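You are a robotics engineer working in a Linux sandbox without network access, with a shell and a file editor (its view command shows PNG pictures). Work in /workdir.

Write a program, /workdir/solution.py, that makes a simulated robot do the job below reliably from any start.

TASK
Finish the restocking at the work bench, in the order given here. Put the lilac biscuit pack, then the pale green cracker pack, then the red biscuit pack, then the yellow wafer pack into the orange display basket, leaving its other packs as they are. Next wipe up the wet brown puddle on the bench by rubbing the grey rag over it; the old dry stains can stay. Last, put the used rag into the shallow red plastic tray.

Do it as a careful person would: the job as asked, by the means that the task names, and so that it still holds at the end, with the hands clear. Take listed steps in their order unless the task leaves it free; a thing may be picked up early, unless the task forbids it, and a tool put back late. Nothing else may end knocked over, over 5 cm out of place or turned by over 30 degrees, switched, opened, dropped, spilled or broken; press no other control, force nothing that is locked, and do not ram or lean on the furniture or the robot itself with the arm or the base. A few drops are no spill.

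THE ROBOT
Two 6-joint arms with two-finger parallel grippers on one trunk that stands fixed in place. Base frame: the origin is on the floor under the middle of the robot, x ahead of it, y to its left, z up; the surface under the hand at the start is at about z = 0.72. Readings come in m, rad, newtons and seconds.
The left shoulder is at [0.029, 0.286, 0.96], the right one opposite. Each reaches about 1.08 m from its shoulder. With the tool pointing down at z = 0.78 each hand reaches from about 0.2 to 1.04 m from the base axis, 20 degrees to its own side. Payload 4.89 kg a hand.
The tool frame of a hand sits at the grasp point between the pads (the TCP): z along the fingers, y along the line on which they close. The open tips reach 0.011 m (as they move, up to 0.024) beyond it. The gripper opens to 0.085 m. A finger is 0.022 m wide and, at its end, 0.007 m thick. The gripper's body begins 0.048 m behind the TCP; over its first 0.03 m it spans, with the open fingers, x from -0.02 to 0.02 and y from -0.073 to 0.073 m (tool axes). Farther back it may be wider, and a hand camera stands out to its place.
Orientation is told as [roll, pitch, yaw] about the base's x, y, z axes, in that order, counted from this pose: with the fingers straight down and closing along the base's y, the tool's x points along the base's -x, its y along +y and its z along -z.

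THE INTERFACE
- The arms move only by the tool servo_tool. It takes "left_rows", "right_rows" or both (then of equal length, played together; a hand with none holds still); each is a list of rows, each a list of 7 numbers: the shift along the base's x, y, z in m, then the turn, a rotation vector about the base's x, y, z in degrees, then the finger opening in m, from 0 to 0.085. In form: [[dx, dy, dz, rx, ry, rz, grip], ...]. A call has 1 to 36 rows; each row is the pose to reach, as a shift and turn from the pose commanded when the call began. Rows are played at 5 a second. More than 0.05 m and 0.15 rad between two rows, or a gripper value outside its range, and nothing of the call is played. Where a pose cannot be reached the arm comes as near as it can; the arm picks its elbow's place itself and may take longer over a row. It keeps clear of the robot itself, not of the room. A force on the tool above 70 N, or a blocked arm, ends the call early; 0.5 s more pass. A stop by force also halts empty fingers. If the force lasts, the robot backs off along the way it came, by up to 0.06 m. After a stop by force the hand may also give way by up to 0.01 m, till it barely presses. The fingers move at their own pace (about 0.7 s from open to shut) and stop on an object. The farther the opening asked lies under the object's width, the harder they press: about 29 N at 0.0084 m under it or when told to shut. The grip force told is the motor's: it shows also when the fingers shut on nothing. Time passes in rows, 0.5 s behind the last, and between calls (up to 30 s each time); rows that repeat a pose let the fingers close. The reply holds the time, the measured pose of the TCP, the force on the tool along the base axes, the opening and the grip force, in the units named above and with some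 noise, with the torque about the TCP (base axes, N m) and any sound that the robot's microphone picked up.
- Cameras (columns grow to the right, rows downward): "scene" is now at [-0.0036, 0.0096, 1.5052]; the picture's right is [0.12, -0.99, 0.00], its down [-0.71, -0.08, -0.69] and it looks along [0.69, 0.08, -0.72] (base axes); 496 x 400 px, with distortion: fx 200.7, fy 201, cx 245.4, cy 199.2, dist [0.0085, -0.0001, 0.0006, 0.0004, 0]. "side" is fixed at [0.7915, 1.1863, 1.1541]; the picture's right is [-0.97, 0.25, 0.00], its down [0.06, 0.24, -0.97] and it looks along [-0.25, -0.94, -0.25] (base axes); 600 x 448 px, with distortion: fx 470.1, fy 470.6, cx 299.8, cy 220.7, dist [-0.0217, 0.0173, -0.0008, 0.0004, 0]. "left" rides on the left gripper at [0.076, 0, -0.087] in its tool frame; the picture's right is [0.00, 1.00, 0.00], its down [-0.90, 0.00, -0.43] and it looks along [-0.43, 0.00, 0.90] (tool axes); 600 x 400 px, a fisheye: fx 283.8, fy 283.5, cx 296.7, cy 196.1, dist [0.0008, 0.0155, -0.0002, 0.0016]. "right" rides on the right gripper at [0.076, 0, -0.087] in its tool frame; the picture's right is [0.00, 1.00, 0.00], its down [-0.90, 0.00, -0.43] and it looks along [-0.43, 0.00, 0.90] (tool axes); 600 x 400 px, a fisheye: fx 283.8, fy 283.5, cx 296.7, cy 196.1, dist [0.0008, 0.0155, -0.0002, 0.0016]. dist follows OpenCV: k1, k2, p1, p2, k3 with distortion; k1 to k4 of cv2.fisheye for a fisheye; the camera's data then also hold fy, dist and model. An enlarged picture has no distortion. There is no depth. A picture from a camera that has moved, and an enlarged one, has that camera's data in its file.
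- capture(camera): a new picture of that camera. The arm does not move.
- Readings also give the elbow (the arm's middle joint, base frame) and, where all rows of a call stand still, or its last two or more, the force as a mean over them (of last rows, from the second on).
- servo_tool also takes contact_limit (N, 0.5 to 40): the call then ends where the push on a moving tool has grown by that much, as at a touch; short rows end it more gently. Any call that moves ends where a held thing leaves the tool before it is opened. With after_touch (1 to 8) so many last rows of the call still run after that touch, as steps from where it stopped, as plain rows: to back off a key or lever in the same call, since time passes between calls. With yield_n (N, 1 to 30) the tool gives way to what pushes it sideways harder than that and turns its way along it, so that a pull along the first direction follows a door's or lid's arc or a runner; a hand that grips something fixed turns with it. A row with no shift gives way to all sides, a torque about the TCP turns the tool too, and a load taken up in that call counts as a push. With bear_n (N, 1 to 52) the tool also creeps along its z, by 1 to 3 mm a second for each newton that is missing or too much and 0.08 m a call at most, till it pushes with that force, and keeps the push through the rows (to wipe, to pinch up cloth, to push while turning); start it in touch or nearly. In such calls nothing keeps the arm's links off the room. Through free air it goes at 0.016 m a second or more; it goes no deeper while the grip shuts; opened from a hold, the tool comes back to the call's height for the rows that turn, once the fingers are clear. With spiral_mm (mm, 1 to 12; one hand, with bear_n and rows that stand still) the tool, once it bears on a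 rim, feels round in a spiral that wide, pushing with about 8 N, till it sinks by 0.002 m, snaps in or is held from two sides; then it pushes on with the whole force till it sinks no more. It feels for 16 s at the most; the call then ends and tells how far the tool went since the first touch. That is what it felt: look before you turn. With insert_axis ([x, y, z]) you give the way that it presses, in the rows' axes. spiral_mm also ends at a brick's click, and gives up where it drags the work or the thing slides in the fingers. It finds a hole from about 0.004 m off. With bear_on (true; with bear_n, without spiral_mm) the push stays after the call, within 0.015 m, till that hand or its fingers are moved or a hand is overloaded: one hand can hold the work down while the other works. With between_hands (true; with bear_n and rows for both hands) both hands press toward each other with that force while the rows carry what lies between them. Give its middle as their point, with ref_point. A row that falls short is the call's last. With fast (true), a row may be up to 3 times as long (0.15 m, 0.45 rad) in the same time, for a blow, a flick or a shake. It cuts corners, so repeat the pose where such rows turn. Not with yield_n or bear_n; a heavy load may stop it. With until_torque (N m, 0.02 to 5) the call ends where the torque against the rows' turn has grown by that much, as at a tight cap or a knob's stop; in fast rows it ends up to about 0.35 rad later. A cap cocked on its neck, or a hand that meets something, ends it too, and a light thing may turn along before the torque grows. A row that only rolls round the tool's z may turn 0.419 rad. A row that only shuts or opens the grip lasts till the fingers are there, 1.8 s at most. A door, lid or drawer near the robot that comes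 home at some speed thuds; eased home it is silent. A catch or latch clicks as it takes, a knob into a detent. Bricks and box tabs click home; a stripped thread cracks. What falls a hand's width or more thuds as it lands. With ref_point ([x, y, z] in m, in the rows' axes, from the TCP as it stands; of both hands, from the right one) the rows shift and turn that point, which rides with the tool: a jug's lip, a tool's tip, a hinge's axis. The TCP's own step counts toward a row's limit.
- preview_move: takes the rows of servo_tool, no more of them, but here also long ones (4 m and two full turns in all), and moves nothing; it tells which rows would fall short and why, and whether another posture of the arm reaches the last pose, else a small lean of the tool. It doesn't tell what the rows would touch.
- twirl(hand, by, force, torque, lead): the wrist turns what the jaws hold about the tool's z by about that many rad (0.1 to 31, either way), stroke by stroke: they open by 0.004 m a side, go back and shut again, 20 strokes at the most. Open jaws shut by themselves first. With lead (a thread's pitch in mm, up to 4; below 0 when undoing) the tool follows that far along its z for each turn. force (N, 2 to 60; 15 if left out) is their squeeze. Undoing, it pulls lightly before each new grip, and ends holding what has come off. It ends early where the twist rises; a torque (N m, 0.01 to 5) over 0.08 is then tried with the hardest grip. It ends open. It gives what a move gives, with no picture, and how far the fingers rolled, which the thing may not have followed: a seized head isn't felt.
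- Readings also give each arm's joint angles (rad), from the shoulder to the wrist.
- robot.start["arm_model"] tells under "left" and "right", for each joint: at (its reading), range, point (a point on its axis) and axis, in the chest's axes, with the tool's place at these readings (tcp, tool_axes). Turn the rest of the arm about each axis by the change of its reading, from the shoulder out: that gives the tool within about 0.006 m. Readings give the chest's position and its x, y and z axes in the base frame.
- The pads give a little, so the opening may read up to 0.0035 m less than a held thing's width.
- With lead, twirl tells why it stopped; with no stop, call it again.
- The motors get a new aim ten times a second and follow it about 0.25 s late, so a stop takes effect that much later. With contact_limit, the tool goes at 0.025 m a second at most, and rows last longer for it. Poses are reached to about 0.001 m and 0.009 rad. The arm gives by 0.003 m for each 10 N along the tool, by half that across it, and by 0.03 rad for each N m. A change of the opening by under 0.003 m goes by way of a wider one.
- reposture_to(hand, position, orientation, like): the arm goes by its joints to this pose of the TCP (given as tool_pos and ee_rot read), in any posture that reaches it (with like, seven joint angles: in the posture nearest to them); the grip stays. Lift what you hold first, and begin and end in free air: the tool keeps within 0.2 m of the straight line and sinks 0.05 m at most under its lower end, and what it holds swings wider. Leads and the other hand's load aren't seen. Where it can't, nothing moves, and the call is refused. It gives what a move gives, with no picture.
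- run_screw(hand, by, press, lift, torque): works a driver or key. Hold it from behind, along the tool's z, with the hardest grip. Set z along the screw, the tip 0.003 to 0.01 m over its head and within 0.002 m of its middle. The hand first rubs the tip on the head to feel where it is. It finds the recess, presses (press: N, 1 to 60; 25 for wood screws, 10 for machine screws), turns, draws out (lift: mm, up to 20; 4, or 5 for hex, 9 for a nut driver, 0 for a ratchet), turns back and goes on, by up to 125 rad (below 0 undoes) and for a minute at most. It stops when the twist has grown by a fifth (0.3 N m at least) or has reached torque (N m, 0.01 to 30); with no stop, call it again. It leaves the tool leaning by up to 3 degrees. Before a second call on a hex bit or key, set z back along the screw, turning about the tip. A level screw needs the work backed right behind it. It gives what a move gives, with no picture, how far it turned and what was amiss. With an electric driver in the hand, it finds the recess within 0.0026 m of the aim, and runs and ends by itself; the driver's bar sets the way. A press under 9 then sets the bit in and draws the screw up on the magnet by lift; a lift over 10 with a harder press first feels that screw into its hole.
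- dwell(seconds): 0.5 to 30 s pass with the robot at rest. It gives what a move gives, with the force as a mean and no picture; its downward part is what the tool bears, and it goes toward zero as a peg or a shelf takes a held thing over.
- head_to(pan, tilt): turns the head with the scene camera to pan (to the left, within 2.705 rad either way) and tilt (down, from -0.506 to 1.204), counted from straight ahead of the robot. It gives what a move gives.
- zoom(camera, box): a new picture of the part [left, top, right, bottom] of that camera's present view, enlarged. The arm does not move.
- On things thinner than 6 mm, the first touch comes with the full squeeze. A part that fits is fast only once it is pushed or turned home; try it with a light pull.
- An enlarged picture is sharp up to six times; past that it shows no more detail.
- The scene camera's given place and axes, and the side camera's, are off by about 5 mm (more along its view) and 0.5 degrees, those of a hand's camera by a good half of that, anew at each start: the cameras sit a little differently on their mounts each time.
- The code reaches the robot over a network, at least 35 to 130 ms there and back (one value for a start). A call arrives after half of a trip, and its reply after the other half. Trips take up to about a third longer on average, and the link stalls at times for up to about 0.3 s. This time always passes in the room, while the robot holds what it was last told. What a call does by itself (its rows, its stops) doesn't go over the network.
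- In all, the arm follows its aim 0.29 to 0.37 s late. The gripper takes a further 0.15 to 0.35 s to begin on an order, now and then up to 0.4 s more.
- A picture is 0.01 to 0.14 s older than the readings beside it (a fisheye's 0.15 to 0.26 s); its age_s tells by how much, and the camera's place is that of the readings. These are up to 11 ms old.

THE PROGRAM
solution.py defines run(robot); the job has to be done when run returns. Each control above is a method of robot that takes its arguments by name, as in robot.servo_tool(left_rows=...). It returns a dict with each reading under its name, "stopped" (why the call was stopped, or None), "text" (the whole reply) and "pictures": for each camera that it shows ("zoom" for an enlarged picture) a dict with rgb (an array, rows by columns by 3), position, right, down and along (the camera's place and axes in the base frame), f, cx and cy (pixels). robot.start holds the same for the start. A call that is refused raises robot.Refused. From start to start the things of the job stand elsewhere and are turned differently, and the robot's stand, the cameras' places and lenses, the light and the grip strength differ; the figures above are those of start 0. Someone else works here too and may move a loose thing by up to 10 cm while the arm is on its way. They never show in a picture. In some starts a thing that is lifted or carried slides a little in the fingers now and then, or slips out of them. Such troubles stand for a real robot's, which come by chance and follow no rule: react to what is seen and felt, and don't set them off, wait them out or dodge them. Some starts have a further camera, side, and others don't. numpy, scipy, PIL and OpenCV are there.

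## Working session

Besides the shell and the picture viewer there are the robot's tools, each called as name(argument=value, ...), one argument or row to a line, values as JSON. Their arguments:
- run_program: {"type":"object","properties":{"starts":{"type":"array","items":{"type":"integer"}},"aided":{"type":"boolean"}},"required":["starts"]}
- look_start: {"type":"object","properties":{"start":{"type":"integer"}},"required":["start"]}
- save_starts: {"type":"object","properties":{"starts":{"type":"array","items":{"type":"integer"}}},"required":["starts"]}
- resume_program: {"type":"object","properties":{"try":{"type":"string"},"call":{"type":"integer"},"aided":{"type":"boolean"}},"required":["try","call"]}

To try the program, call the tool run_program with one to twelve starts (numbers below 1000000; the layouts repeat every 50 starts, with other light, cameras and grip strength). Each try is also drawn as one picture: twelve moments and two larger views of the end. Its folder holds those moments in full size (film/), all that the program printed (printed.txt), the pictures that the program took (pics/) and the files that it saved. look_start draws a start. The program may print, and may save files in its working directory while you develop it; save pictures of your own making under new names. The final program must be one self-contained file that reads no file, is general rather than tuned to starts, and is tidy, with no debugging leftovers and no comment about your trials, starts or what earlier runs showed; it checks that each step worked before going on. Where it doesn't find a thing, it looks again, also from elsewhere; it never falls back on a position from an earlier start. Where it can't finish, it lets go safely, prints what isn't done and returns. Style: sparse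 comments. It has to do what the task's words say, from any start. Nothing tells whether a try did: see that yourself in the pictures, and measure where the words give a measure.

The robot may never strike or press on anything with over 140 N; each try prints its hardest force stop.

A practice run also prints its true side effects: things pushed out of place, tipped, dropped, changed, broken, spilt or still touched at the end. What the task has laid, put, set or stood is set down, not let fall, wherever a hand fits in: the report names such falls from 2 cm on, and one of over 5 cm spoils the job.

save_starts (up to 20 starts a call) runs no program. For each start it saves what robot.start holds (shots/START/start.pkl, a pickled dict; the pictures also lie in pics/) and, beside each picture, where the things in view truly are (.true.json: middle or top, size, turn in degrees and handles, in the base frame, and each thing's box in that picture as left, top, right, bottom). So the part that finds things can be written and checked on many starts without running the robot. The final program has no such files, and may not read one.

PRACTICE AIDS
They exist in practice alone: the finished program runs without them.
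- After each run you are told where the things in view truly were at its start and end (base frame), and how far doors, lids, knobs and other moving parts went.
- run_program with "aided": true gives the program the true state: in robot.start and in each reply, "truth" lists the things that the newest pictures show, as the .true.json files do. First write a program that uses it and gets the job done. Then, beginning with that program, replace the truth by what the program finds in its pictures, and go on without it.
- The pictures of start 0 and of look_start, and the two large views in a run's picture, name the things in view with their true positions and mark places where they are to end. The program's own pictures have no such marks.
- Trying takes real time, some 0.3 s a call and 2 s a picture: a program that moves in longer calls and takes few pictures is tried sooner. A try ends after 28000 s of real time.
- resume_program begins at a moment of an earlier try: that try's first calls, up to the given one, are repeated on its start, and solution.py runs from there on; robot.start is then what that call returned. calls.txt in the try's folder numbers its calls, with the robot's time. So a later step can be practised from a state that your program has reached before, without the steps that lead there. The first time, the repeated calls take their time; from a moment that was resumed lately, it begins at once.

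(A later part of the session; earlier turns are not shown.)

run_program(
  starts=[0,2,3,4,5,17],
)

```text
start 0: the program ran to its end; ended at 339 s after 135 calls; force stops 0; side effects: none; picture: runs/009_start0/film.png
truly, at the start (base frame, m): tea biscuit pack middle [0.72, -0.229, 0.725], turned 114.0 degrees; orange display basket top [1.01, 0.018, 0.726], turned 90.0 degrees; cracker pack middle [0.362, -0.273, 0.725], turned -16.0 degrees; cream biscuit pack middle [0.515, -0.06, 0.727], turned -120.0 degrees; wafer pack middle [0.568, -0.36, 0.725], turned 23.0 degrees; dust rag middle [0.726, 0.387, 0.733], its own corners [[0.728, 0.364, 0.723], [0.596, 0.392, 0.723], [0.79, 0.519, 0.724], [0.815, 0.286, 0.725]], 62% lying open; red tray top [0.436, 0.462, 0.724], turned 37.0 degrees
truly, at the end (base frame, m): tea biscuit pack middle [0.969, 0.043, 0.731], turned 103.0 degrees; orange display basket top [1.01, 0.018, 0.726], turned 90.0 degrees; cracker pack middle [0.961, 0.044, 0.742], turned -71.0 degrees; cream biscuit pack middle [1.04, 0.138, 0.732], turned 6.0 degrees; wafer pack middle [0.956, 0.044, 0.752], turned -138.0 degrees; dust rag middle [0.443, 0.47, 0.746], its own corners [[0.459, 0.479, 0.748], [0.38, 0.441, 0.727], [0.443, 0.463, 0.727], [0.523, 0.447, 0.728]], 27% lying open; red tray top [0.436, 0.462, 0.724], turned 37.0 degrees; plastic tray middle [0.436, 0.462, 0.734], turned 37.0 degrees; sponge middle [0.42, -0.72, 0.736]; crisp bag middle [0.725, -0.59, 0.745], turned 94.0 degrees; cake bar middle [0.65, -0.75, 0.733], turned 96.0 degrees; cardboard tray middle [0.726, -0.665, 0.759], turned 90.0 degrees

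start 2: the program ran to its end; ended at 483 s after 195 calls; force stops 0; side effects: wafer was dropped, not set down; wafer pack was let fall 13 cm into its place; picture: runs/009_start2/film.png
truly, at the start (base frame, m): tea biscuit pack middle [0.617, 0.033, 0.725], turned -168.0 degrees; orange display basket top [0.96, -0.082, 0.726], turned 90.0 degrees; cracker pack middle [0.389, -0.135, 0.725], turned -56.0 degrees; cream biscuit pack middle [0.331, -0.284, 0.727], turned 60.0 degrees; wafer pack middle [0.685, -0.157, 0.725], turned -22.0 degrees; dust rag middle [0.676, 0.287, 0.733], its own corners [[0.678, 0.264, 0.723], [0.546, 0.292, 0.723], [0.74, 0.419, 0.724], [0.765, 0.186, 0.725]], 62% lying open; red tray top [0.378, 0.284, 0.724], turned -89.0 degrees
truly, at the end (base frame, m): tea biscuit pack middle [0.977, -0.034, 0.731], turned 2.0 degrees; orange display basket top [0.96, -0.082, 0.726], turned 90.0 degrees; cracker pack middle [0.917, -0.055, 0.737], turned -82.0 degrees; cream biscuit pack middle [0.98, -0.039, 0.749], turned -174.0 degrees; wafer pack middle [0.905, -0.107, 0.741], turned -8.0 degrees; dust rag middle [0.676, 0.287, 0.733], its own corners [[0.678, 0.264, 0.723], [0.546, 0.292, 0.723], [0.74, 0.419, 0.724], [0.765, 0.186, 0.725]], 62% lying open; red tray top [0.378, 0.284, 0.724], turned -89.0 degrees; crisp bag middle [0.675, -0.69, 0.745], turned 94.0 degrees; sponge middle [0.37, -0.82, 0.736]; cardboard tray middle [0.676, -0.765, 0.759], turned 90.0 degrees
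Stopped: the yellow wafer pack was not found. Not done: put the yellow wafer pack into the basket; wipe up the puddle; put the rag into the tray.

start 3: the program ran to its end; ended at 235 s after 91 calls; force stops 0; side effects: none; picture: runs/009_start3/film.png
truly, at the start (base frame, m): tea biscuit pack middle [0.654, -0.05, 0.725], turned 177.0 degrees; orange display basket top [0.96, -0.082, 0.726], turned 90.0 degrees; cracker pack middle [0.49, -0.339, 0.725], turned 61.0 degrees; cream biscuit pack middle [0.429, -0.533, 0.727], turned 44.0 degrees; wafer pack middle [0.693, -0.171, 0.725], turned 131.0 degrees; dust rag middle [0.676, 0.287, 0.733], its own corners [[0.678, 0.264, 0.723], [0.546, 0.292, 0.723], [0.74, 0.419, 0.724], [0.765, 0.186, 0.725]], 62% lying open; red tray top [0.387, 0.376, 0.724], turned 7.0 degrees
truly, at the end (base frame, m): tea biscuit pack middle [0.95, -0.048, 0.731], turned -117.0 degrees; cracker pack middle [0.925, -0.061, 0.742], turned -82.0 degrees; cream biscuit pack middle [0.919, -0.059, 0.754], turned -16.0 degrees; wafer pack middle [0.696, -0.173, 0.725], turned 130.0 degrees; dust rag middle [0.676, 0.287, 0.733], its own corners [[0.678, 0.264, 0.723], [0.546, 0.292, 0.723], [0.74, 0.419, 0.724], [0.765, 0.186, 0.725]], 62% lying open; red tray top [0.387, 0.376, 0.724], turned 7.0 degrees; plastic tray middle [0.387, 0.376, 0.734], turned 7.0 degrees; crisp bag middle [0.675, -0.69, 0.745], turned 94.0 degrees; sponge middle [0.37, -0.82, 0.736]; cardboard tray middle [0.676, -0.765, 0.759], turned 90.0 degrees
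Stopped: row 1 steps farther than a row can; nothing moved. Not done: put the yellow wafer pack into the basket; wipe up the puddle; put the rag into the tray.

start 4: the program ran to its end; ended at 368 s after 153 calls; force stops 0; side effects: none; picture: runs/009_start4/film.png
truly, at the start (base frame, m): tea biscuit pack middle [0.68, 0.092, 0.725], turned 146.0 degrees; orange display basket top [1.01, 0.018, 0.726], turned 90.0 degrees; cracker pack middle [0.469, -0.15, 0.725], turned 52.0 degrees; cream biscuit pack middle [0.34, -0.028, 0.727], turned 88.0 degrees; wafer pack middle [0.65, -0.287, 0.725], turned -129.0 degrees; dust rag middle [0.726, 0.387, 0.733], its own corners [[0.728, 0.364, 0.723], [0.596, 0.392, 0.723], [0.79, 0.519, 0.724], [0.815, 0.286, 0.725]], 62% lying open; red tray top [0.426, 0.374, 0.724], turned 78.0 degrees; plastic tray middle [0.426, 0.374, 0.734], turned 78.0 degrees
truly, at the end (base frame, m): tea biscuit pack middle [0.984, 0.048, 0.731], turned 125.0 degrees; orange display basket top [1.01, 0.018, 0.726], turned 90.0 degrees; cracker pack middle [0.971, 0.046, 0.742], turned -62.0 degrees; cream biscuit pack middle [1.054, 0.126, 0.732], turned -174.0 degrees; wafer pack middle [0.957, 0.04, 0.752], turned -159.0 degrees; dust rag middle [0.433, 0.382, 0.744], its own corners [[0.456, 0.388, 0.741], [0.392, 0.329, 0.727], [0.444, 0.386, 0.728], [0.519, 0.458, 0.73]], 33% lying open; red tray top [0.426, 0.374, 0.724], turned 78.0 degrees; sponge middle [0.42, -0.72, 0.736]; plastic tray middle [0.426, 0.374, 0.734], turned 78.0 degrees; crisp bag middle [0.725, -0.59, 0.745], turned 94.0 degrees; cake bar middle [0.65, -0.75, 0.733], turned 96.0 degrees; cardboard tray middle [0.726, -0.665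, 0.759], turned 90.0 degrees

start 5: the program ran to its end; ended at 328 s after 126 calls; force stops 0; side effects: none; picture: runs/009_start5/film.png
truly, at the start (base frame, m): tea biscuit pack middle [0.607, -0.031, 0.725], turned 22.0 degrees; cracker pack middle [0.499, -0.326, 0.725], turned 13.0 degrees; cream biscuit pack middle [0.364, -0.367, 0.727], turned -166.0 degrees; wafer pack middle [0.774, -0.336, 0.725], turned 96.0 degrees; dust rag middle [0.726, 0.387, 0.733], its own corners [[0.728, 0.364, 0.723], [0.596, 0.393, 0.723], [0.79, 0.52, 0.724], [0.815, 0.287, 0.725]], 62% lying open; red tray top [0.464, 0.5, 0.724], turned -105.0 degrees
truly, at the end (base frame, m): tea biscuit pack middle [1.001, 0.057, 0.731], turned -38.0 degrees; cracker pack middle [0.987, 0.05, 0.742], turned -54.0 degrees; cream biscuit pack middle [1.053, 0.125, 0.732], turned -25.0 degrees; wafer pack middle [0.968, 0.053, 0.752], turned 42.0 degrees; dust rag middle [0.472, 0.51, 0.747], its own corners [[0.49, 0.516, 0.739], [0.431, 0.449, 0.727], [0.489, 0.512, 0.727], [0.552, 0.545, 0.727]], 28% lying open; red tray top [0.464, 0.5, 0.724], turned -105.0 degrees; plastic tray middle [0.464, 0.5, 0.734], turned -105.0 degrees; sponge middle [0.42, -0.72, 0.736]; crisp bag middle [0.725, -0.59, 0.745], turned 94.0 degrees; cake bar middle [0.65, -0.75, 0.733], turned 96.0 degrees; cardboard tray middle [0.726, -0.665, 0.759], turned 90.0 degrees

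start 17: the program ran to its end; ended at 309 s after 131 calls; force stops 0; side effects: none; picture: runs/009_start17/film.png
truly, at the start (base frame, m): tea biscuit pack middle [0.747, -0.278, 0.725], turned -154.0 degrees; orange display basket top [0.924, 0.011, 0.726], turned 2.0 degrees; cracker pack middle [0.446, -0.215, 0.725], turned 36.0 degrees; cream biscuit pack middle [0.388, -0.395, 0.727], turned 129.0 degrees; wafer pack middle [0.762, -0.424, 0.725], turned 119.0 degrees; dust rag middle [0.726, 0.337, 0.733], its own corners [[0.728, 0.314, 0.723], [0.596, 0.342, 0.723], [0.79, 0.469, 0.724], [0.815, 0.236, 0.725]], 62% lying open; red tray top [0.417, 0.353, 0.724], turned -153.0 degrees; sandwich biscuit pack middle [0.812, 0.114, 0.753], turned 0.0 degrees; sandwich biscuit pack middle [0.814, 0.083, 0.753], turned 0.0 degrees; sandwich biscuit pack middle [0.812, 0.067, 0.753], turned 0.0 degrees; sandwich biscuit pack middle [0.815, 0.099, 0.753], turned 0.0 degrees; sandwich biscuit pack middle [0.813, 0.052, 0.753], turned 0.0 degrees; sandwich biscuit pack middle [0.811, 0.036, 0.753], turned 1.0 degrees
truly, at the end (base frame, m): tea biscuit pack middle [0.985, -0.033, 0.731], turned -149.0 degrees; orange display basket top [0.924, 0.011, 0.726], turned 2.0 degrees; cracker pack middle [0.948, 0.062, 0.731], turned -172.0 degrees; cream biscuit pack middle [0.966, 0.052, 0.743], turned 148.0 degrees; wafer pack middle [0.978, -0.044, 0.741], turned -167.0 degrees; dust rag middle [0.434, 0.368, 0.746], its own corners [[0.454, 0.364, 0.744], [0.367, 0.342, 0.727], [0.445, 0.353, 0.727], [0.514, 0.341, 0.727]], 25% lying open; red tray top [0.417, 0.353, 0.724], turned -154.0 degrees; sponge middle [0.42, -0.77,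 0.736]; plastic tray middle [0.417, 0.353, 0.734], turned -154.0 degrees; crisp bag middle [0.725, -0.64, 0.745], turned 94.0 degrees; cardboard tray middle [0.726, -0.715, 0.759], turned 90.0 degrees
```

```bash
cd /workdir/dev; cat > lg.sh <<'E'
# usage: lg.sh run from to
awk -v a=$2 -v b=$3 '$1>=a && $1<=b' /workdir/runs/$1/log.txt | sed 's/(\.,/(/; s/stopped in row/STOP/; s/(left hand): //; s/(right hand): //; s/the force on the tool changed by as much as was asked/touch/; s/; the commanded.*//' | cut -c1-${4:-210}
E
grep -n "yellow" ../runs/009_start2/log.txt | head -4 | cut -c1-60; sh lg.sh 009_start2 165 340;  echo; sh lg.sh 009_start3 190 240
```

```text
11:  19.7 find_rectangle (V0,yellow,0.7500,.) -> [0.683 -0.1
141: 241.3 plan (.,left,yellow) -> Plan(left lean-12 sh-2 sp
142: 241.3 plan (.,right,yellow) -> Plan(right lean13 sh0 sp
147: 254.7 find_rectangle (V29,yellow,0.4500,.) -> [0.684 -0
 165.5   play right 5  [0.551 0.055 0.759] [-0.002 0.143 -0.325] err1 F [0.2, -0.2, 0.5] w 0.0853 0.1
 167.0   play right 4 {'contact_limit': 4} [0.550 0.053 0.740] [-0.002 0.143 -0.325] err1 F [-0.2, 0.0, 0.9] w 0.0853 0.0
 167.0 find_rectangle (V21,green,0.4500,.) -> [0.549 0.055 2.823]
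 169.6   play right 2  [0.551 0.053 0.741] [-0.003 0.147 -0.324] err0 F [-0.8, -0.4, 2.3] w 0.0676 29.5
 169.6 pick (right,green,(0.1474,-0.0000)) -> (0.1474,-0.0000)
 171.8   play right 7  [0.551 0.054 0.760] [-0.003 0.147 -0.324] err1 F [-0.5, -0.1, 0.3] w 0.0676 29.6
 174.3   play right 9  [0.550 0.053 0.944] [-0.003 0.147 -0.324] err2 F [0.6, -1.0, -0.3] w 0.0676 30.0
 177.8   play right 14  [0.891 -0.069 0.949] [0.166 0.150 -1.391] err1 F [0.4, -0.5, -0.5] w 0.0676 29.6
 177.8 grip_in_hand (V22,green,(0.1474,-0.0000),[0.891 -0.069 0.949],[0.166 0.150 -1.391]) -> (0.1474,0.0004)
 177.8 basket_has_moved (V22,[0.961 -0.083 1.576]) -> False
 179.8   play right 5  [0.889 -0.069 0.949] [0.157 0.152 -1.400] err0 F [0.0, 0.6, -1.5] w 0.0676 30.2
 188.6   play right 36 {'contact_limit': 2.5} [0.914 -0.058 0.756] [0.157 0.152 -1.400] err13 F [0.5, -0.9, -1.4] w 0.0676 30.0 STOP 36 touch
 188.6 lower (right,Plan(right lean8 sh-0 spot[0.028 0.042 -2.996] rpy[0.162 0.149 -1.397] place[0.916 -0.058 0.751] clr21 sc11)) -> True
 190.1   play right 2  [0.914 -0.058 0.757] [0.157 0.152 -1.400] err0 F [-0.4, 0.1, -0.6] w 0.0754 0.0
 193.2   play right 12  [0.891 -0.069 0.950] [0.157 0.152 -1.400] err2 F [-0.8, 0.2, 0.8] w 0.0754 0.1
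 193.2 find_in_basket (V23,green,[0.961 -0.083 1.576],[0.028 0.042 -2.996],0.7370) -> None
 193.2 lay (green,Plan(right lean8 sh-0 spot[0.028 0.042 -2.996] rpy[0.162 0.149 -1.397] place[0.916 -0.058 0.751] clr21 sc11),(0.1474,-0.0000)) -> False
 193.2 put_back (right) -> None
 198.2   play right 21  [0.469 -0.560 1.070] [0.002 -0.005 0.000] err2 F [0.3, -0.2, -0.5] w 0.0754 0.1
 199.4 find_rectangle (V24,green,0.5500,.) -> None
 199.4 locate (green) -> False
 199.4 plan (left,red) -> Plan(left lean22 sh17 spot[0.103 -0.031 1.679] rpy[0.155 0.347 -2.972] place[0.967 0.021 0.758] clr18 sc7)
 199.4 plan (right,red) -> Plan(right lean-16 sh0 spot[0.039 -0.005 -1.521] rpy[-0.003 -0.287 0.055] place[0.960 -0.044 0.761] clr22 sc8)
 207.0   play right 22  [0.334 -0.279 0.964] [0.002 -0.286 -2.084] err1 F [0.3, 0.1, -0.4] w 0.0854 0.0
 209.5   play right 9  [0.333 -0.277 0.801] [0.002 -0.286 -2.082] err3 F [0.6, -0.5, 0.6] w 0.0854 0.1
 209.5 reaches (right,[0.334 -0.279 0.744],[0.000 -0.287 -2.083]) -> True
 209.5 find_rectangle (V25,red,0.4500,.) -> [0.332 -0.284 1.053]
 211.7   play right 5  [0.336 -0.280 0.762] [-0.007 -0.290 -2.080] err2 F [0.0, 0.3, 0.3] w 0.0771 0.0
 213.2   play right 4 {'contact_limit': 4} [0.334 -0.280 0.745] [-0.007 -0.290 -2.080] err1 F [-0.2, 0.3, -0.6] w 0.0771 0.2
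 213.2 find_rectangle (V26,red,0.4500,.) -> [0.332 -0.283 1.057]
 215.9   play right 2  [0.334 -0.280 0.745] [-0.005 -0.290 -2.084] err0 F [-0.8, 0.2, -0.4] w 0.0555 30.0
 215.9 pick (right,red,(-0.2874,0.0004)) -> (-0.2874,0.0022)
 218.0   play right 7  [0.334 -0.278 0.764] [-0.005 -0.290 -2.084] err2 F [0.6, 0.0, 0.3] w 0.0555 30.0
 220.5   play right 9  [0.332 -0.279 0.944] [-0.005 -0.290 -2.084] err2 F [-0.1, 0.4, -0.7] w 0.0555 29.5
 225.6   play right 22  [0.945 -0.051 0.947] [-0.003 -0.288 0.052] err2 F [-0.3, 0.6, 0.9] w 0.0555 29.9
 225.6 grip_in_hand (V27,red,(-0.2874,0.0022),[0.945 -0.051 0.947],[-0.003 -0.288 0.052]) -> (-0.2874,0.0022)
 225.6 basket_has_moved (V27,[0.961 -0.083 1.576]) -> False
 227.6   play right 5  [0.943 -0.050 0.950] [-0.003 -0.288 0.052] err2 F [0.6, 0.1, 0.0] w 0.0555 30.0
 235.8   play right 36 {'contact_limit': 2.5} [0.959 -0.045 0.772] [-0.003 -0.286 0.052] err19 F [0.3, -0.1, 1.1] w 0.0555 30.1 STOP 35 touch
 236.9   play right 4 {'contact_limit': 2.5} [0.959 -0.045 0.772] [-0.003 -0.286 0.052] err19 F [0.9, -0.8, 0.8] w 0.0555 30.2 STOP 2 touch
 236.9 lower (right,Plan(right lean-16 sh0 spot[0.039 -0.005 -1.521] rpy[-0.003 -0.287 0.055] place[0.960 -0.044 0.761] clr22 sc8)) -> True
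 238.2   play right 2  [0.959 -0.045 0.772] [-0.003 -0.286 0.060] err0 F [-0.4, 0.5, -0.7] w 0.0623 0.1
 241.3   play right 12  [0.943 -0.050 0.947] [-0.003 -0.288 0.061] err1 F [0.3, 0.4, 0.1] w 0.0623 0.1
 241.3 find_in_basket (V28,red,[0.961 -0.083 1.576],[0.039 -0.005 -1.521],0.7500) -> [0.038 -0.033 3.142]
 241.3 lay (red,Plan(right lean-16 sh0 spot[0.039 -0.005 -1.521] rpy[-0.003 -0.287 0.055] place[0.960 -0.044 0.761] clr22 sc8),(-0.2874,0.0022)) -> True
 241.3 plan (left,yellow) -> Plan(left lean-12 sh-2 spot[0.081 -0.027 -1.659] rpy[-0.283 -0.339 -0.027] place[0.979 0.006 0.771] clr17 sc1)
 241.3 plan (right,yellow) -> Plan(right lean13 sh0 spot[0.042 0.030 2.685] rpy[0.159 0.302 -1.987] place[0.924 -0.045 0.767] clr20 sc4)
 248.3   play right 16  [0.752 -0.089 0.948] [-0.004 -0.028 1.407] err1 F [0.3, -0.2, 0.0] w 0.0852 0.1
 252.2   play right 16  [0.679 -0.157 0.963] [0.000 0.232 2.756] err1 F [0.7, -0.2, -0.2] w 0.0852 0.1
 254.7   play right 9  [0.678 -0.157 0.799] [0.002 0.230 2.763] err1 F [-0.2, 0.0, 0.8] w 0.0852 0.2
 254.7 reaches (right,[0.679 -0.157 0.744],[0.000 0.230 2.759]) -> True
 254.7 find_rectangle (V29,yellow,0.4500,.) -> [0.684 -0.157 2.757]
 256.9   play right 5  [0.680 -0.157 0.764] [0.003 0.229 2.754] err1 F [0.4, 0.1, -0.2] w 0.0774 0.0
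 258.6   play right 5 {'contact_limit': 4} [0.680 -0.154 0.744] [0.003 0.229 2.754] err1 F [0.2, 0.2, -0.1] w 0.0774 0.0
 258.6 find_rectangle (V30,yellow,0.4500,.) -> [0.684 -0.157 2.756]
 261.3   play right 2  [0.680 -0.154 0.744] [0.003 0.229 2.756] err0 F [-0.6, 0.0, 0.3] w 0.0543 30.0
 261.3 pick (right,yellow,(0.2295,0.0000)) -> (0.2295,-0.0000)
 263.4   play right 7  [0.680 -0.155 0.764] [0.003 0.229 2.756] err1 F [-0.6, 0.1, -0.3] w 0.0543 29.8
 265.9   play right 9  [0.679 -0.156 0.944] [0.003 0.229 2.754] err2 F [-0.1, 0.5, -0.1] w 0.0543 29.4
 271.3   play right 23  [0.680 -0.119 0.949] [0.082 0.262 0.386] err2 F [-0.4, -0.7, 0.1] w 0.0543 29.7
 276.6   play right 23  [0.923 -0.046 0.955] [0.152 0.309 -1.988] err1 F [0.0, 0.2, 0.7] w 0.0543 29.7
 276.6 grip_in_hand (V31,yellow,(0.2295,-0.0000),[0.923 -0.046 0.955],[0.152 0.309 -1.988]) -> (0.2295,-0.0002)
 276.6 basket_has_moved (V31,[0.961 -0.083 1.576]) -> False
 278.6   play right 5  [0.924 -0.045 0.956] [0.155 0.300 -1.986] err0 F [0.9, 0.1, 0.1] w 0.0543 29.7
 286.6   play right 36 {'contact_limit': 2.5} [0.925 -0.045 0.783] [0.155 0.302 -1.986] err24 F [0.0, 0.9, 2.0] w 0.0543 29.6 STOP 34 touch
 287.7   play right 6 {'contact_limit': 2.5} [0.925 -0.045 0.783] [0.155 0.302 -1.986] err24 F [-0.8, 0.1, 2.2] w 0.0543 29.4 STOP 2 touch
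 287.7 lower (right,Plan(right lean13 sh0 spot[0.042 0.030 2.685] rpy[0.159 0.302 -1.987] place[0.924 -0.045 0.767] clr20 sc4)) -> False
 290.6   play right 11  [0.924 -0.044 0.955] [0.161 0.293 -1.986] err1 F [-0.4, -0.6, -0.5] w 0.0543 29.7
 296.1   play right 24  [0.798 -0.107 0.998] [0.086 0.251 0.517] err1 F [0.3, -0.3, -0.1] w 0.0543 29.6
 301.6   play right 24  [0.905 -0.105 1.045] [-0.003 0.204 3.016] err2 F [-0.8, 0.1, 0.0] w 0.0543 29.9
 301.6 refine_basket (V32,[0.961 -0.083 1.576]) -> ([0.960 -0.083 1.570],0.8442)
 301.6 basket_shift (right) -> 0.0010
 301.6 plan (right,yellow,(0.2295,-0.0002)) -> Plan(right lean13 sh-0 spot[0.037 0.052 2.351] rpy[0.024 0.367 -2.357] place[0.902 -0.051 0.764] clr17 sc6)
 306.8   play right 18  [0.818 -0.165 1.014] [0.007 0.253 1.229] err1 F [0.1, 0.2, 0.3] w 0.0543 29.6
 311.2   play right 18  [0.764 -0.070 0.985] [0.012 0.316 -0.569] err0 F [-0.3, 0.0, 0.5] w 0.0543 29.6
 315.5   play right 18  [0.877 -0.062 0.956] [0.024 0.366 -2.355] err2 F [0.6, 0.6, -0.1] w 0.0543 29.7
 315.5 grip_in_hand (V33,yellow,(0.2295,-0.0002),[0.877 -0.062 0.956],[0.024 0.366 -2.355]) -> (0.2295,-0.0007)
 315.5 basket_has_moved (V33,[0.960 -0.083 1.570]) -> False
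 317.6   play right 5  [0.875 -0.063 0.955] [0.023 0.366 -2.363] err1 F [0.4, -0.2, -0.7] w 0.0543 30.0
 325.6   play right 36 {'contact_limit': 2.5} [0.898 -0.052 0.781] [0.025 0.366 -2.363] err26 F [0.1, 0.4, -0.5] w 0.0543 30.0 STOP 33 touch
 326.8   play right 6 {'contact_limit': 2.5} [0.899 -0.052 0.780] [0.025 0.366 -2.363] err24 F [0.7, 0.3, 0.3] w 0.0543 29.6 STOP 3 touch
 326.8 lower (right,Plan(right lean13 sh-0 spot[0.037 0.052 2.351] rpy[0.024 0.367 -2.357] place[0.902 -0.051 0.764] clr17 sc6)) -> False
 329.9   play right 12  [0.875 -0.064 0.956] [0.025 0.366 -2.363] err1 F [-0.5, 0.9, 0.1] w 0.0543 29.7
 334.2   play right 18  [0.764 -0.068 0.985] [0.016 0.309 -0.564] err2 F [0.3, -0.2, 0.7] w 0.0543 29.8
 338.5   play right 18  [0.818 -0.163 1.013] [0.009 0.262 1.221] err1 F [-0.1, 0.0, 1.1] w 0.0543 29.9

 192.9   play left 19  [0.808 -0.042 0.984] [-0.150 0.279 0.602] err1 F [0.8, 0.6, -0.9] w 0.0547 24.7
 197.4   play left 19  [0.786 0.054 1.012] [-0.073 0.238 -1.293] err1 F [-0.4, -0.7, 0.5] w 0.0547 23.9
 202.0   play left 19  [0.846 -0.021 1.045] [0.002 0.204 3.109] err1 F [-0.4, 0.3, 0.0] w 0.0547 24.6
 202.0 refine_basket (V21,[0.963 -0.086 1.557]) -> ([0.962 -0.084 1.564],0.7527)
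 202.0 basket_shift (left) -> 0.0024
 206.8   play left 19  [0.786 0.054 1.012] [-0.073 0.239 -1.293] err1 F [0.0, 1.2, -0.3] w 0.0547 24.7
 208.9   play left 19  [0.764 0.034 1.003] [-0.094 0.244 -0.717] err89 F [0.1, -0.2, 0.7] w 0.0547 24.7
 208.9   play left 19  [0.764 0.034 1.003] [-0.094 0.244 -0.717] err198 F [0.1, -0.2, 0.7] w 0.0547 24.7
 208.9 lay (yellow,Plan(left lean17 sh14 spot[0.114 -0.035 0.999] rpy[-0.219 0.319 2.493] place[0.980 0.034 0.756] clr15 sc8),(0.2930,0.0178)) RAISED Refused('row 1 steps farther than a row can; nothing moved')
 213.0   play left 16  [0.692 -0.097 0.985] [-0.046 0.269 0.789] err1 F [0.1, 0.1, 0.0] w 0.0547 24.8
 216.9   play left 16  [0.682 -0.157 0.963] [0.012 0.300 2.285] err1 F [-0.2, -0.8, -0.9] w 0.0547 25.4
 219.5   play left 9  [0.681 -0.154 0.792] [0.012 0.297 2.283] err2 F [-0.3, -0.9, 0.1] w 0.0547 24.4
 222.7   play left 12 {'contact_limit': 4} [0.683 -0.158 0.743] [0.012 0.297 2.283] err3 F [0.2, 0.3, 0.5] w 0.0547 24.9
 224.4   play left 2  [0.684 -0.158 0.744] [0.012 0.297 2.283] err0 F [1.0, -0.2, -0.2] w 0.0795 0.0
 227.8   play left 13  [0.684 -0.158 0.943] [0.012 0.295 2.283] err1 F [-0.1, -0.7, -0.2] w 0.0795 0.0
 227.8 put_back (left) -> None
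 227.8 put_back (right) -> None
 231.5   play left 15  [0.538 0.196 1.004] [0.004 0.142 1.148] err1 F [-0.3, 0.4, -0.9] w 0.0795 0.2
 235.3   play left 15  [0.470 0.559 1.072] [-0.002 0.004 -0.005] err2 F [0.2, 0.6, 0.2] w 0.0795 0.0
 235.3 let_go (.) -> None
 235.3 cpu 19.099789456 todo ['put the yellow wafer pack into the basket', 'wipe up the puddle', 'put the rag into the tray']
```

```bash
cd /workdir/dev; sh lg.sh 009_start2 20 165 150 | grep -v "  play\|reaches\|has_moved\| plan " ; sh lg.sh 009_start2 20 480 190 | grep -B2 -A1 "Lost" ; sh lg.sh 009_start2 338 480 150 | grep -v "  play\|reaches\|has_moved\| plan "; python3 vw.py 009_start2 13 14 15 23 28 31 36 37 40
```

```text
  29.5 find_rectangle (V6,lilac,0.4500,.) -> [0.619 0.032 0.218]
  33.3 find_rectangle (V7,lilac,0.4500,.) -> [0.618 0.033 0.217]
  36.1 pick (right,lilac,(-0.2977,-0.0007)) -> (-0.2977,-0.0018)
  49.0 grip_in_hand (V8,lilac,(-0.2977,-0.0018),[0.940 -0.044 0.946],[0.000 -0.298 0.070]) -> (-0.2977,-0.0008)
  60.0 lower (right,Plan(right lean-17 sh-1 spot[0.049 -0.010 -1.499] rpy[0.000 -0.299 0.072] place[0.964 -0.035 0.747] clr21 sc15)) -> True
  64.6 find_in_basket (V9,lilac,[0.959 -0.084 1.572],[0.049 -0.010 -1.499],0.7370) -> [0.049 -0.010 -1.499]
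  64.6 lay (lilac,Plan(right lean-17 sh-1 spot[0.049 -0.010 -1.499] rpy[0.000 -0.299 0.072] place[0.964 -0.035 0.747] clr21 sc15),(-0.2977,-0.0018)) -
  74.1 find_rectangle (V10,green,0.4500,.) -> [0.388 -0.136 2.167]
  78.0 find_rectangle (V11,green,0.4500,.) -> [0.333 -0.093 2.119]
  80.3 pick (right,green,(0.0965,0.0004)) -> None
  83.0 put_back (right) -> None
  89.9 find_rectangle (V12,green,0.4500,.) -> [0.333 -0.094 2.131]
  93.5 find_rectangle (V13,green,0.4500,.) -> [0.332 -0.092 2.118]
  96.2 pick (right,green,(0.0106,-0.0009)) -> (0.0106,0.0013)
 104.2 lay (green,Plan(right lean1 sh-1 spot[0.025 0.042 0.072] rpy[-0.146 -0.016 1.642] place[0.914 -0.060 0.751] clr21 sc11),(0.0106,0.0013)) RAISED
 106.1 put_back (right) -> None
 111.4 find_rectangle (V14,green,0.5500,.) -> None
 119.6 refine_basket (V15,[0.959 -0.084 1.572]) -> ([0.960 -0.083 1.570],0.9976)
 119.6 find_in_basket (V15,green,[0.960 -0.083 1.570],None,0.7460) -> None
 130.8 find_rectangle (V16,green,0.4500,.) -> None
 137.3 find_rectangle (V17,green,0.4500,.) -> None
 141.7 refine_basket (V18,[0.960 -0.083 1.570]) -> ([0.961 -0.083 1.576],0.8587)
 141.7 find_in_basket (V18,green,[0.961 -0.083 1.576],None,0.7460) -> None
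 150.0 find_rectangle (V19,green,0.4500,.) -> [0.550 0.054 2.810]
 150.0 locate (green) -> True
 163.3 find_rectangle (V20,green,0.4500,.) -> [0.549 0.055 2.819]
 100.8   play right 9  [0.332 -0.092 0.944] [-0.002 0.011 -1.009] err1 F [-1.1, -0.3, -1.3] w 0.0677 29.5
 104.2   play right 15  [0.588 -0.101 0.945] [-0.071 0.000 0.246] err16 F [1.2, -0.3, -0.9] w 0.0001 23.8 heard: thud STOP 14 the held thing left the tool
 104.2 lay (green,Plan(right lean1 sh-1 spot[0.025 0.042 0.072] rpy[-0.146 -0.016 1.642] place[0.914 -0.060 0.751] clr21 sc11),(0.0106,0.0013)) RAISED Lost()
 106.1   play right 2  [0.587 -0.101 0.945] [-0.071 -0.002 0.246] err1 F [-0.3, -0.5, 0.8] w 0.0675 0.0
--
 404.1   play right 5  [0.896 -0.069 0.957] [-0.066 0.374 2.780] err1 F [0.2, -0.1, -0.4] w 0.0543 28.9
 408.0   play right 36 {'contact_limit': 2.5} [0.907 -0.064 0.885] [-0.070 0.374 2.780] err127 F [-0.9, 0.2, 0.2] w 0.0201 2.0 heard: thud STOP 16 the held thing left the tool
 408.0 lower (right,Plan(right lean13 sh-2 spot[0.027 0.030 1.228] rpy[-0.072 0.373 2.782] place[0.924 -0.056 0.767] clr17 sc4)) RAISED Lost()
 408.0 lay (yellow,Plan(right lean13 sh0 spot[0.042 0.030 2.685] rpy[0.159 0.302 -1.987] place[0.924 -0.045 0.767] clr20 sc4),(0.2295,-0.0000)) RAISED Lost()
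 409.8   play right 2  [0.906 -0.064 0.884] [-0.072 0.374 2.780] err1 F [0.0, 0.1, -0.5] w 0.0554 0.0
 342.8 refine_basket (V34,[0.960 -0.083 1.570]) -> ([0.960 -0.083 1.569],0.8299)
 342.8 basket_shift (right) -> 0.0002
 345.8 grip_in_hand (V35,yellow,(0.2295,-0.0007),[0.919 -0.061 0.955],[-0.007 0.365 2.967]) -> (0.2295,-0.0011)
 356.9 lower (right,Plan(right lean13 sh-1 spot[0.031 0.007 1.402] rpy[-0.003 0.373 2.971] place[0.945 -0.051 0.769] clr22 sc5)) -> False
 361.9 refine_basket (V36,[0.960 -0.083 1.569]) -> ([0.960 -0.083 1.569],0.8149)
 361.9 basket_shift (right) -> 0.0000
 373.4 grip_in_hand (V37,yellow,(0.2295,-0.0011),[0.912 -0.053 0.953],[0.232 0.229 -1.731]) -> (0.2295,-0.0023)
 385.5 lower (right,Plan(right lean13 sh-1 spot[0.048 0.008 2.930] rpy[0.228 0.225 -1.733] place[0.946 -0.038 0.767] clr22 sc6)) -> False
 399.0 refine_basket (V38,[0.960 -0.083 1.569]) -> ([0.960 -0.084 1.570],0.8158)
 399.0 basket_shift (right) -> 0.0004
 402.1 grip_in_hand (V39,yellow,(0.2295,-0.0023),[0.895 -0.069 0.957],[-0.066 0.374 2.780]) -> (0.2295,0.0002)
 408.0 lower (right,Plan(right lean13 sh-2 spot[0.027 0.030 1.228] rpy[-0.072 0.373 2.782] place[0.924 -0.056 0.767] clr17 sc4)) RAISED Lost()
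 408.0 lay (yellow,Plan(right lean13 sh0 spot[0.042 0.030 2.685] rpy[0.159 0.302 -1.987] place[0.924 -0.045 0.767] clr20 sc4),(0.2295,-0.0000)) RAISED
 411.9 put_back (right) -> None
 420.8 find_rectangle (V40,yellow,0.5500,.) -> None
 429.2 refine_basket (V41,[0.960 -0.084 1.570]) -> ([0.961 -0.083 1.570],0.9729)
 429.2 find_in_basket (V41,yellow,[0.961 -0.083 1.570],None,0.7460) -> None
 440.4 find_rectangle (V42,yellow,0.4500,.) -> None
 446.8 find_rectangle (V43,yellow,0.4500,.) -> None
 451.1 refine_basket (V44,[0.961 -0.083 1.570]) -> ([0.961 -0.083 1.581],0.8508)
 451.1 find_in_basket (V44,yellow,[0.961 -0.083 1.581],None,0.7460) -> None
 459.6 find_rectangle (V45,yellow,0.4500,.) -> None
 466.6 find_rectangle (V46,yellow,0.4500,.) -> None
 471.2 refine_basket (V47,[0.961 -0.083 1.581]) -> ([0.960 -0.083 1.578],0.9901)
 471.2 find_in_basket (V47,yellow,[0.960 -0.083 1.578],None,0.7460) -> None
 475.8 find_rectangle (V48,yellow,0.4500,.) -> None
```

View /tmp/v.png

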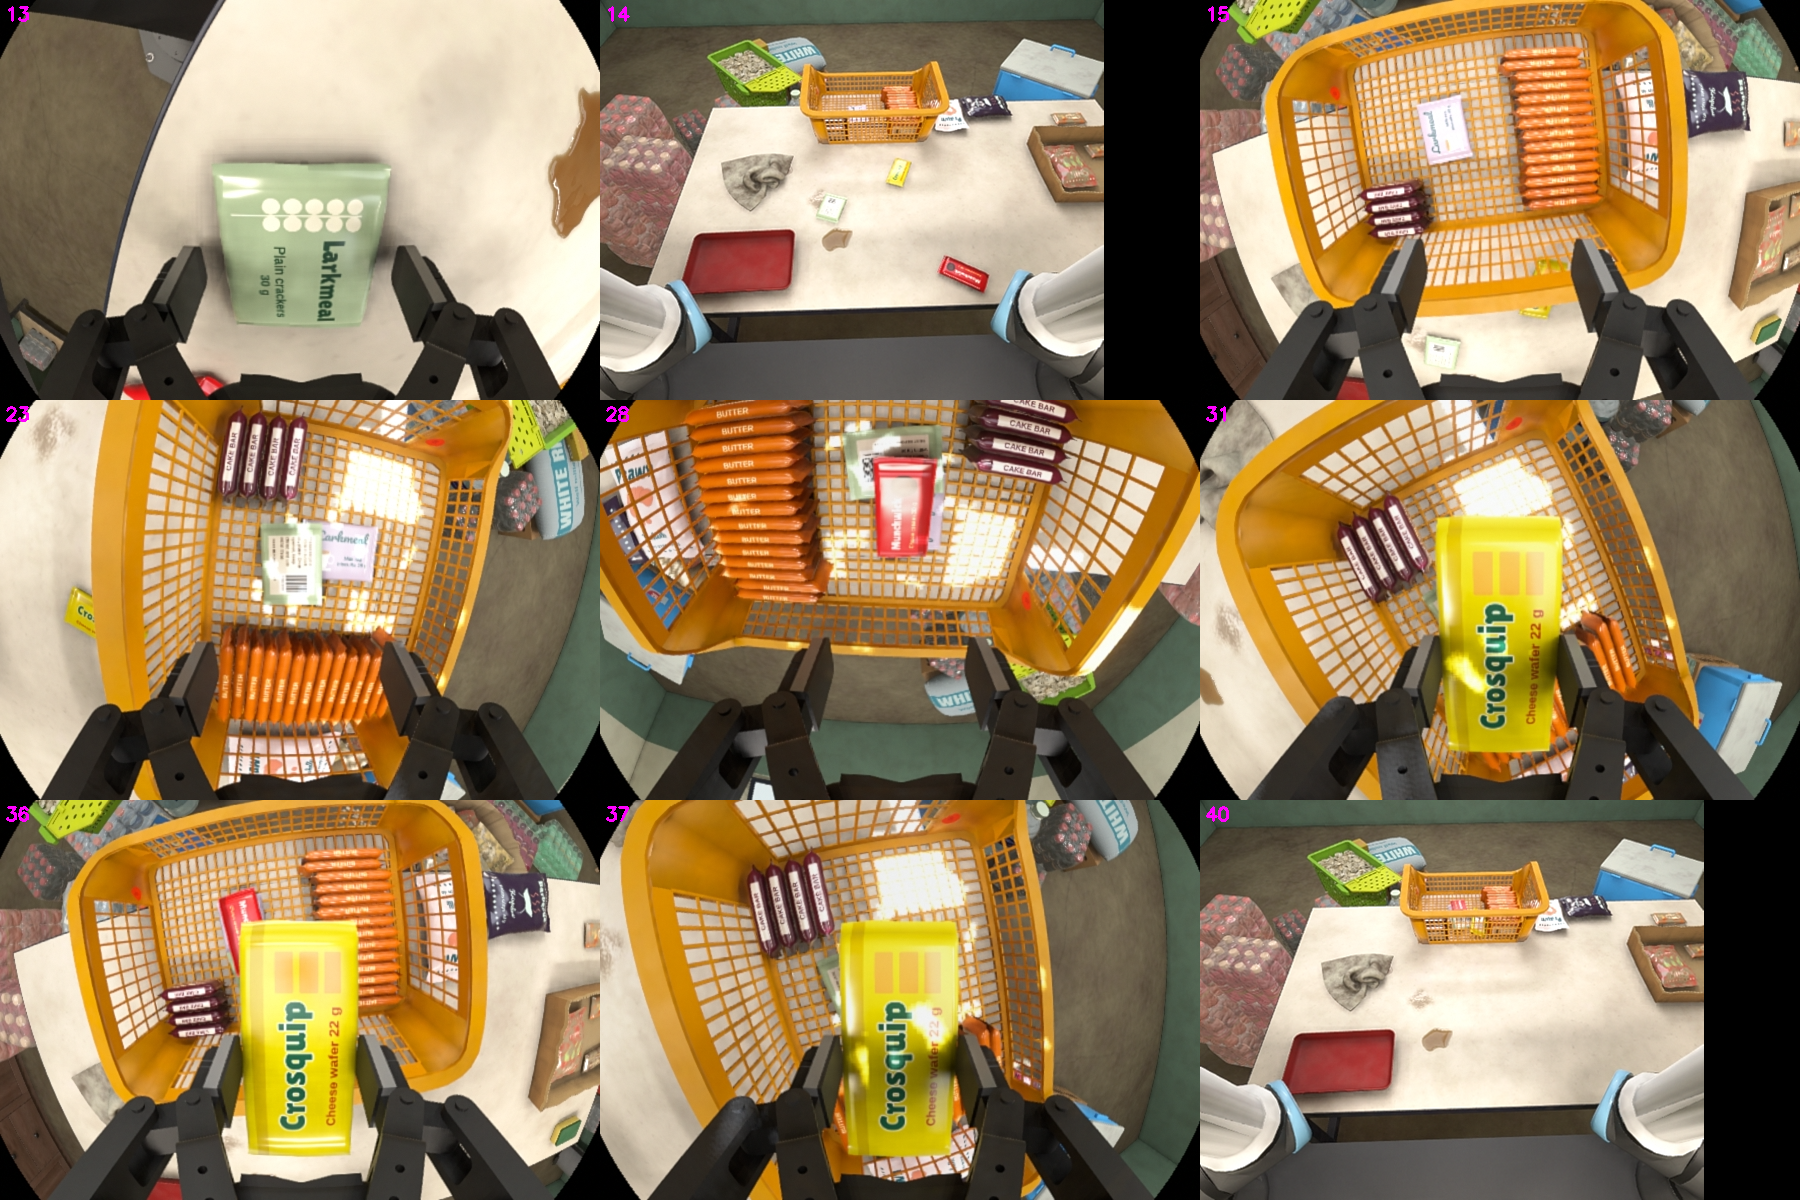

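```bash
cd /workdir/dev; sh lg.sh 009_start3 8 192 150 | grep -v "  play\|reaches\| plan \|find_rect\| lay " ; python3 vw.py 009_start2 19 20 21 41 44 47; for s in 0 4 5 17; do echo == $s; sh lg.sh 009_start$s 8 500 140 | grep "None$\|False$\|RAISED\|moved.*True\|rub\|rag" | grep -v "has_moved.*False\|put_back\|survey\|let_go"; done
```

```text
   8.4 find_basket ((V0,V1,V3,V4)) -> [0.949 -0.076 1.565]
  20.0 refine_basket (V5,[0.949 -0.076 1.565]) -> ([0.963 -0.086 1.557],0.8777)
  20.0 find_puddle (V0) -> arr(667, 2)
  20.0 find_rag (V0) -> (arr(3033, 2),[0.641 0.290 2.386])
  20.0 survey (.) -> None
  41.0 pick (right,lilac,(-0.2206,-0.0009)) -> (-0.2206,-0.0020)
  49.1 grip_in_hand (V8,lilac,(-0.2206,-0.0020),[0.920 -0.063 0.948],[-0.016 -0.216 1.114]) -> (-0.2206,-0.0013)
  49.1 basket_has_moved (V8,[0.963 -0.086 1.557]) -> False
  60.2 lower (right,Plan(right lean-13 sh-1 spot[0.036 0.015 -0.445] rpy[-0.020 -0.215 1.117] place[0.946 -0.054 0.747] clr22 sc14)) -> True
  64.7 find_in_basket (V9,lilac,[0.963 -0.086 1.557],[0.036 0.015 -0.445],0.7370) -> [0.036 0.015 -0.445]
  80.4 pick (right,green,(0.0925,0.0003)) -> (0.0925,-0.0001)
  90.5 grip_in_hand (V12,green,(0.0925,-0.0001),[0.889 -0.073 0.947],[0.079 0.089 -1.420]) -> (0.0925,0.0003)
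  90.5 basket_has_moved (V12,[0.963 -0.086 1.557]) -> False
 101.2 lower (right,Plan(right lean5 sh0 spot[0.028 0.037 -2.984] rpy[0.071 0.092 -1.420] place[0.926 -0.059 0.756] clr22 sc9)) -> True
 105.7 find_in_basket (V13,green,[0.963 -0.086 1.557],[0.028 0.037 -2.984],0.7480) -> [0.028 0.037 -2.984]
 122.6 pick (right,red,(0.0814,0.0000)) -> (0.0814,-0.0015)
 138.4 grip_in_hand (V16,red,(0.0814,-0.0015),[0.890 -0.073 0.946],[0.007 0.084 2.867]) -> (0.0814,-0.0019)
 138.4 basket_has_moved (V16,[0.963 -0.086 1.557]) -> False
 148.8 lower (right,Plan(right lean5 sh0 spot[0.026 0.041 1.308] rpy[-0.001 0.086 2.866] place[0.921 -0.059 0.771] clr22 sc4)) -> True
 153.5 find_in_basket (V17,red,[0.963 -0.086 1.557],[0.026 0.041 1.308],0.7610) -> [0.026 0.041 1.308]
 179.5 pick (left,yellow,(0.2930,0.0140)) -> (0.2930,0.0178)
 187.8 grip_in_hand (V20,yellow,(0.2930,0.0178),[0.955 0.043 0.956],[-0.223 0.318 2.492]) -> (0.2930,0.0150)
 187.8 basket_has_moved (V20,[0.963 -0.086 1.557]) -> True
== 0
  20.0 find_rag (V0) -> (arr(3435, 2),[0.700 0.375 2.471])
  93.7 pick (left,green,(-0.2740,-0.0012)) -> None
 258.8 find_rag (V26,[0.434 0.462 0.645]) -> (arr(5094, 2),[0.712 0.387 2.598])
 261.6 find_rag (V27,[0.434 0.462 0.645]) -> (arr(4727, 2),[0.710 0.386 2.739])
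 271.0 take_rag (left) -> None
 317.3 rub (left,arr(667, 2)) -> None
 318.7 wipe (.) -> None
 335.9 lay_rag (left) -> None
 335.9 find_rag (V31,[0.435 0.461 0.643]) -> (arr(2263, 2),[0.425 0.464 -2.534])
 335.9 stow_rag (.) -> None
== 4
  20.2 find_rag (V0) -> (arr(4028, 2),[0.709 0.381 2.684])
 285.5 find_rag (V30,[0.426 0.374 1.362]) -> (arr(5353, 2),[0.714 0.388 2.270])
 288.2 find_rag (V31,[0.426 0.374 1.362]) -> (arr(5005, 2),[0.712 0.387 2.710])
 297.6 take_rag (left) -> None
 343.7 rub (left,arr(666, 2)) -> None
 345.1 wipe (.) -> None
 363.5 lay_rag (left) -> None
 363.5 find_rag (V35,[0.426 0.375 1.361]) -> (arr(2870, 2),[0.426 0.380 1.025])
 363.5 stow_rag (.) -> None
== 5
  20.7 find_rag (V0) -> (arr(3116, 2),[0.696 0.386 2.356])
 245.4 find_rag (V24,[0.466 0.502 1.314]) -> (arr(4918, 2),[0.713 0.387 2.606])
 248.1 find_rag (V25,[0.466 0.502 1.314]) -> (arr(4901, 2),[0.711 0.387 2.803])
 257.3 take_rag (left) -> None
 261.6 find_rectangle (V26,red,0.4500) -> None
 303.7 rub (left,arr(676, 2)) -> None
 305.1 wipe (.) -> None
 323.7 lay_rag (left) -> None
 323.7 find_rag (V29,[0.465 0.502 1.311]) -> (arr(2495, 2),[0.461 0.506 1.049])
 323.7 stow_rag (.) -> None
== 17
  20.1 find_rag (V0) -> (arr(3362, 2),[0.701 0.328 2.407])
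 209.8 find_in_basket (V21,yellow,[0.926 0.012 0.039],[0.051 -0.058 0.176],0.7460) -> None
 216.1 find_rectangle (V22,yellow,0.5500,.) -> None
 216.1 locate (yellow) -> False
 229.3 find_rag (V25,[0.415 0.350 0.464]) -> (arr(4884, 2),[0.712 0.336 2.487])
 231.9 find_rag (V26,[0.415 0.350 0.464]) -> (arr(3692, 2),[0.702 0.342 2.743])
 240.8 take_rag (left) -> None
 285.8 rub (left,arr(692, 2)) -> None
 287.2 wipe (.) -> None
 289.6 find_rectangle (V29,red,0.4500) -> None
 305.6 lay_rag (left) -> None
 305.6 find_rag (V31,[0.416 0.351 0.464]) -> (arr(2191, 2),[0.426 0.368 -2.777])
 305.6 stow_rag (.) -> None
```

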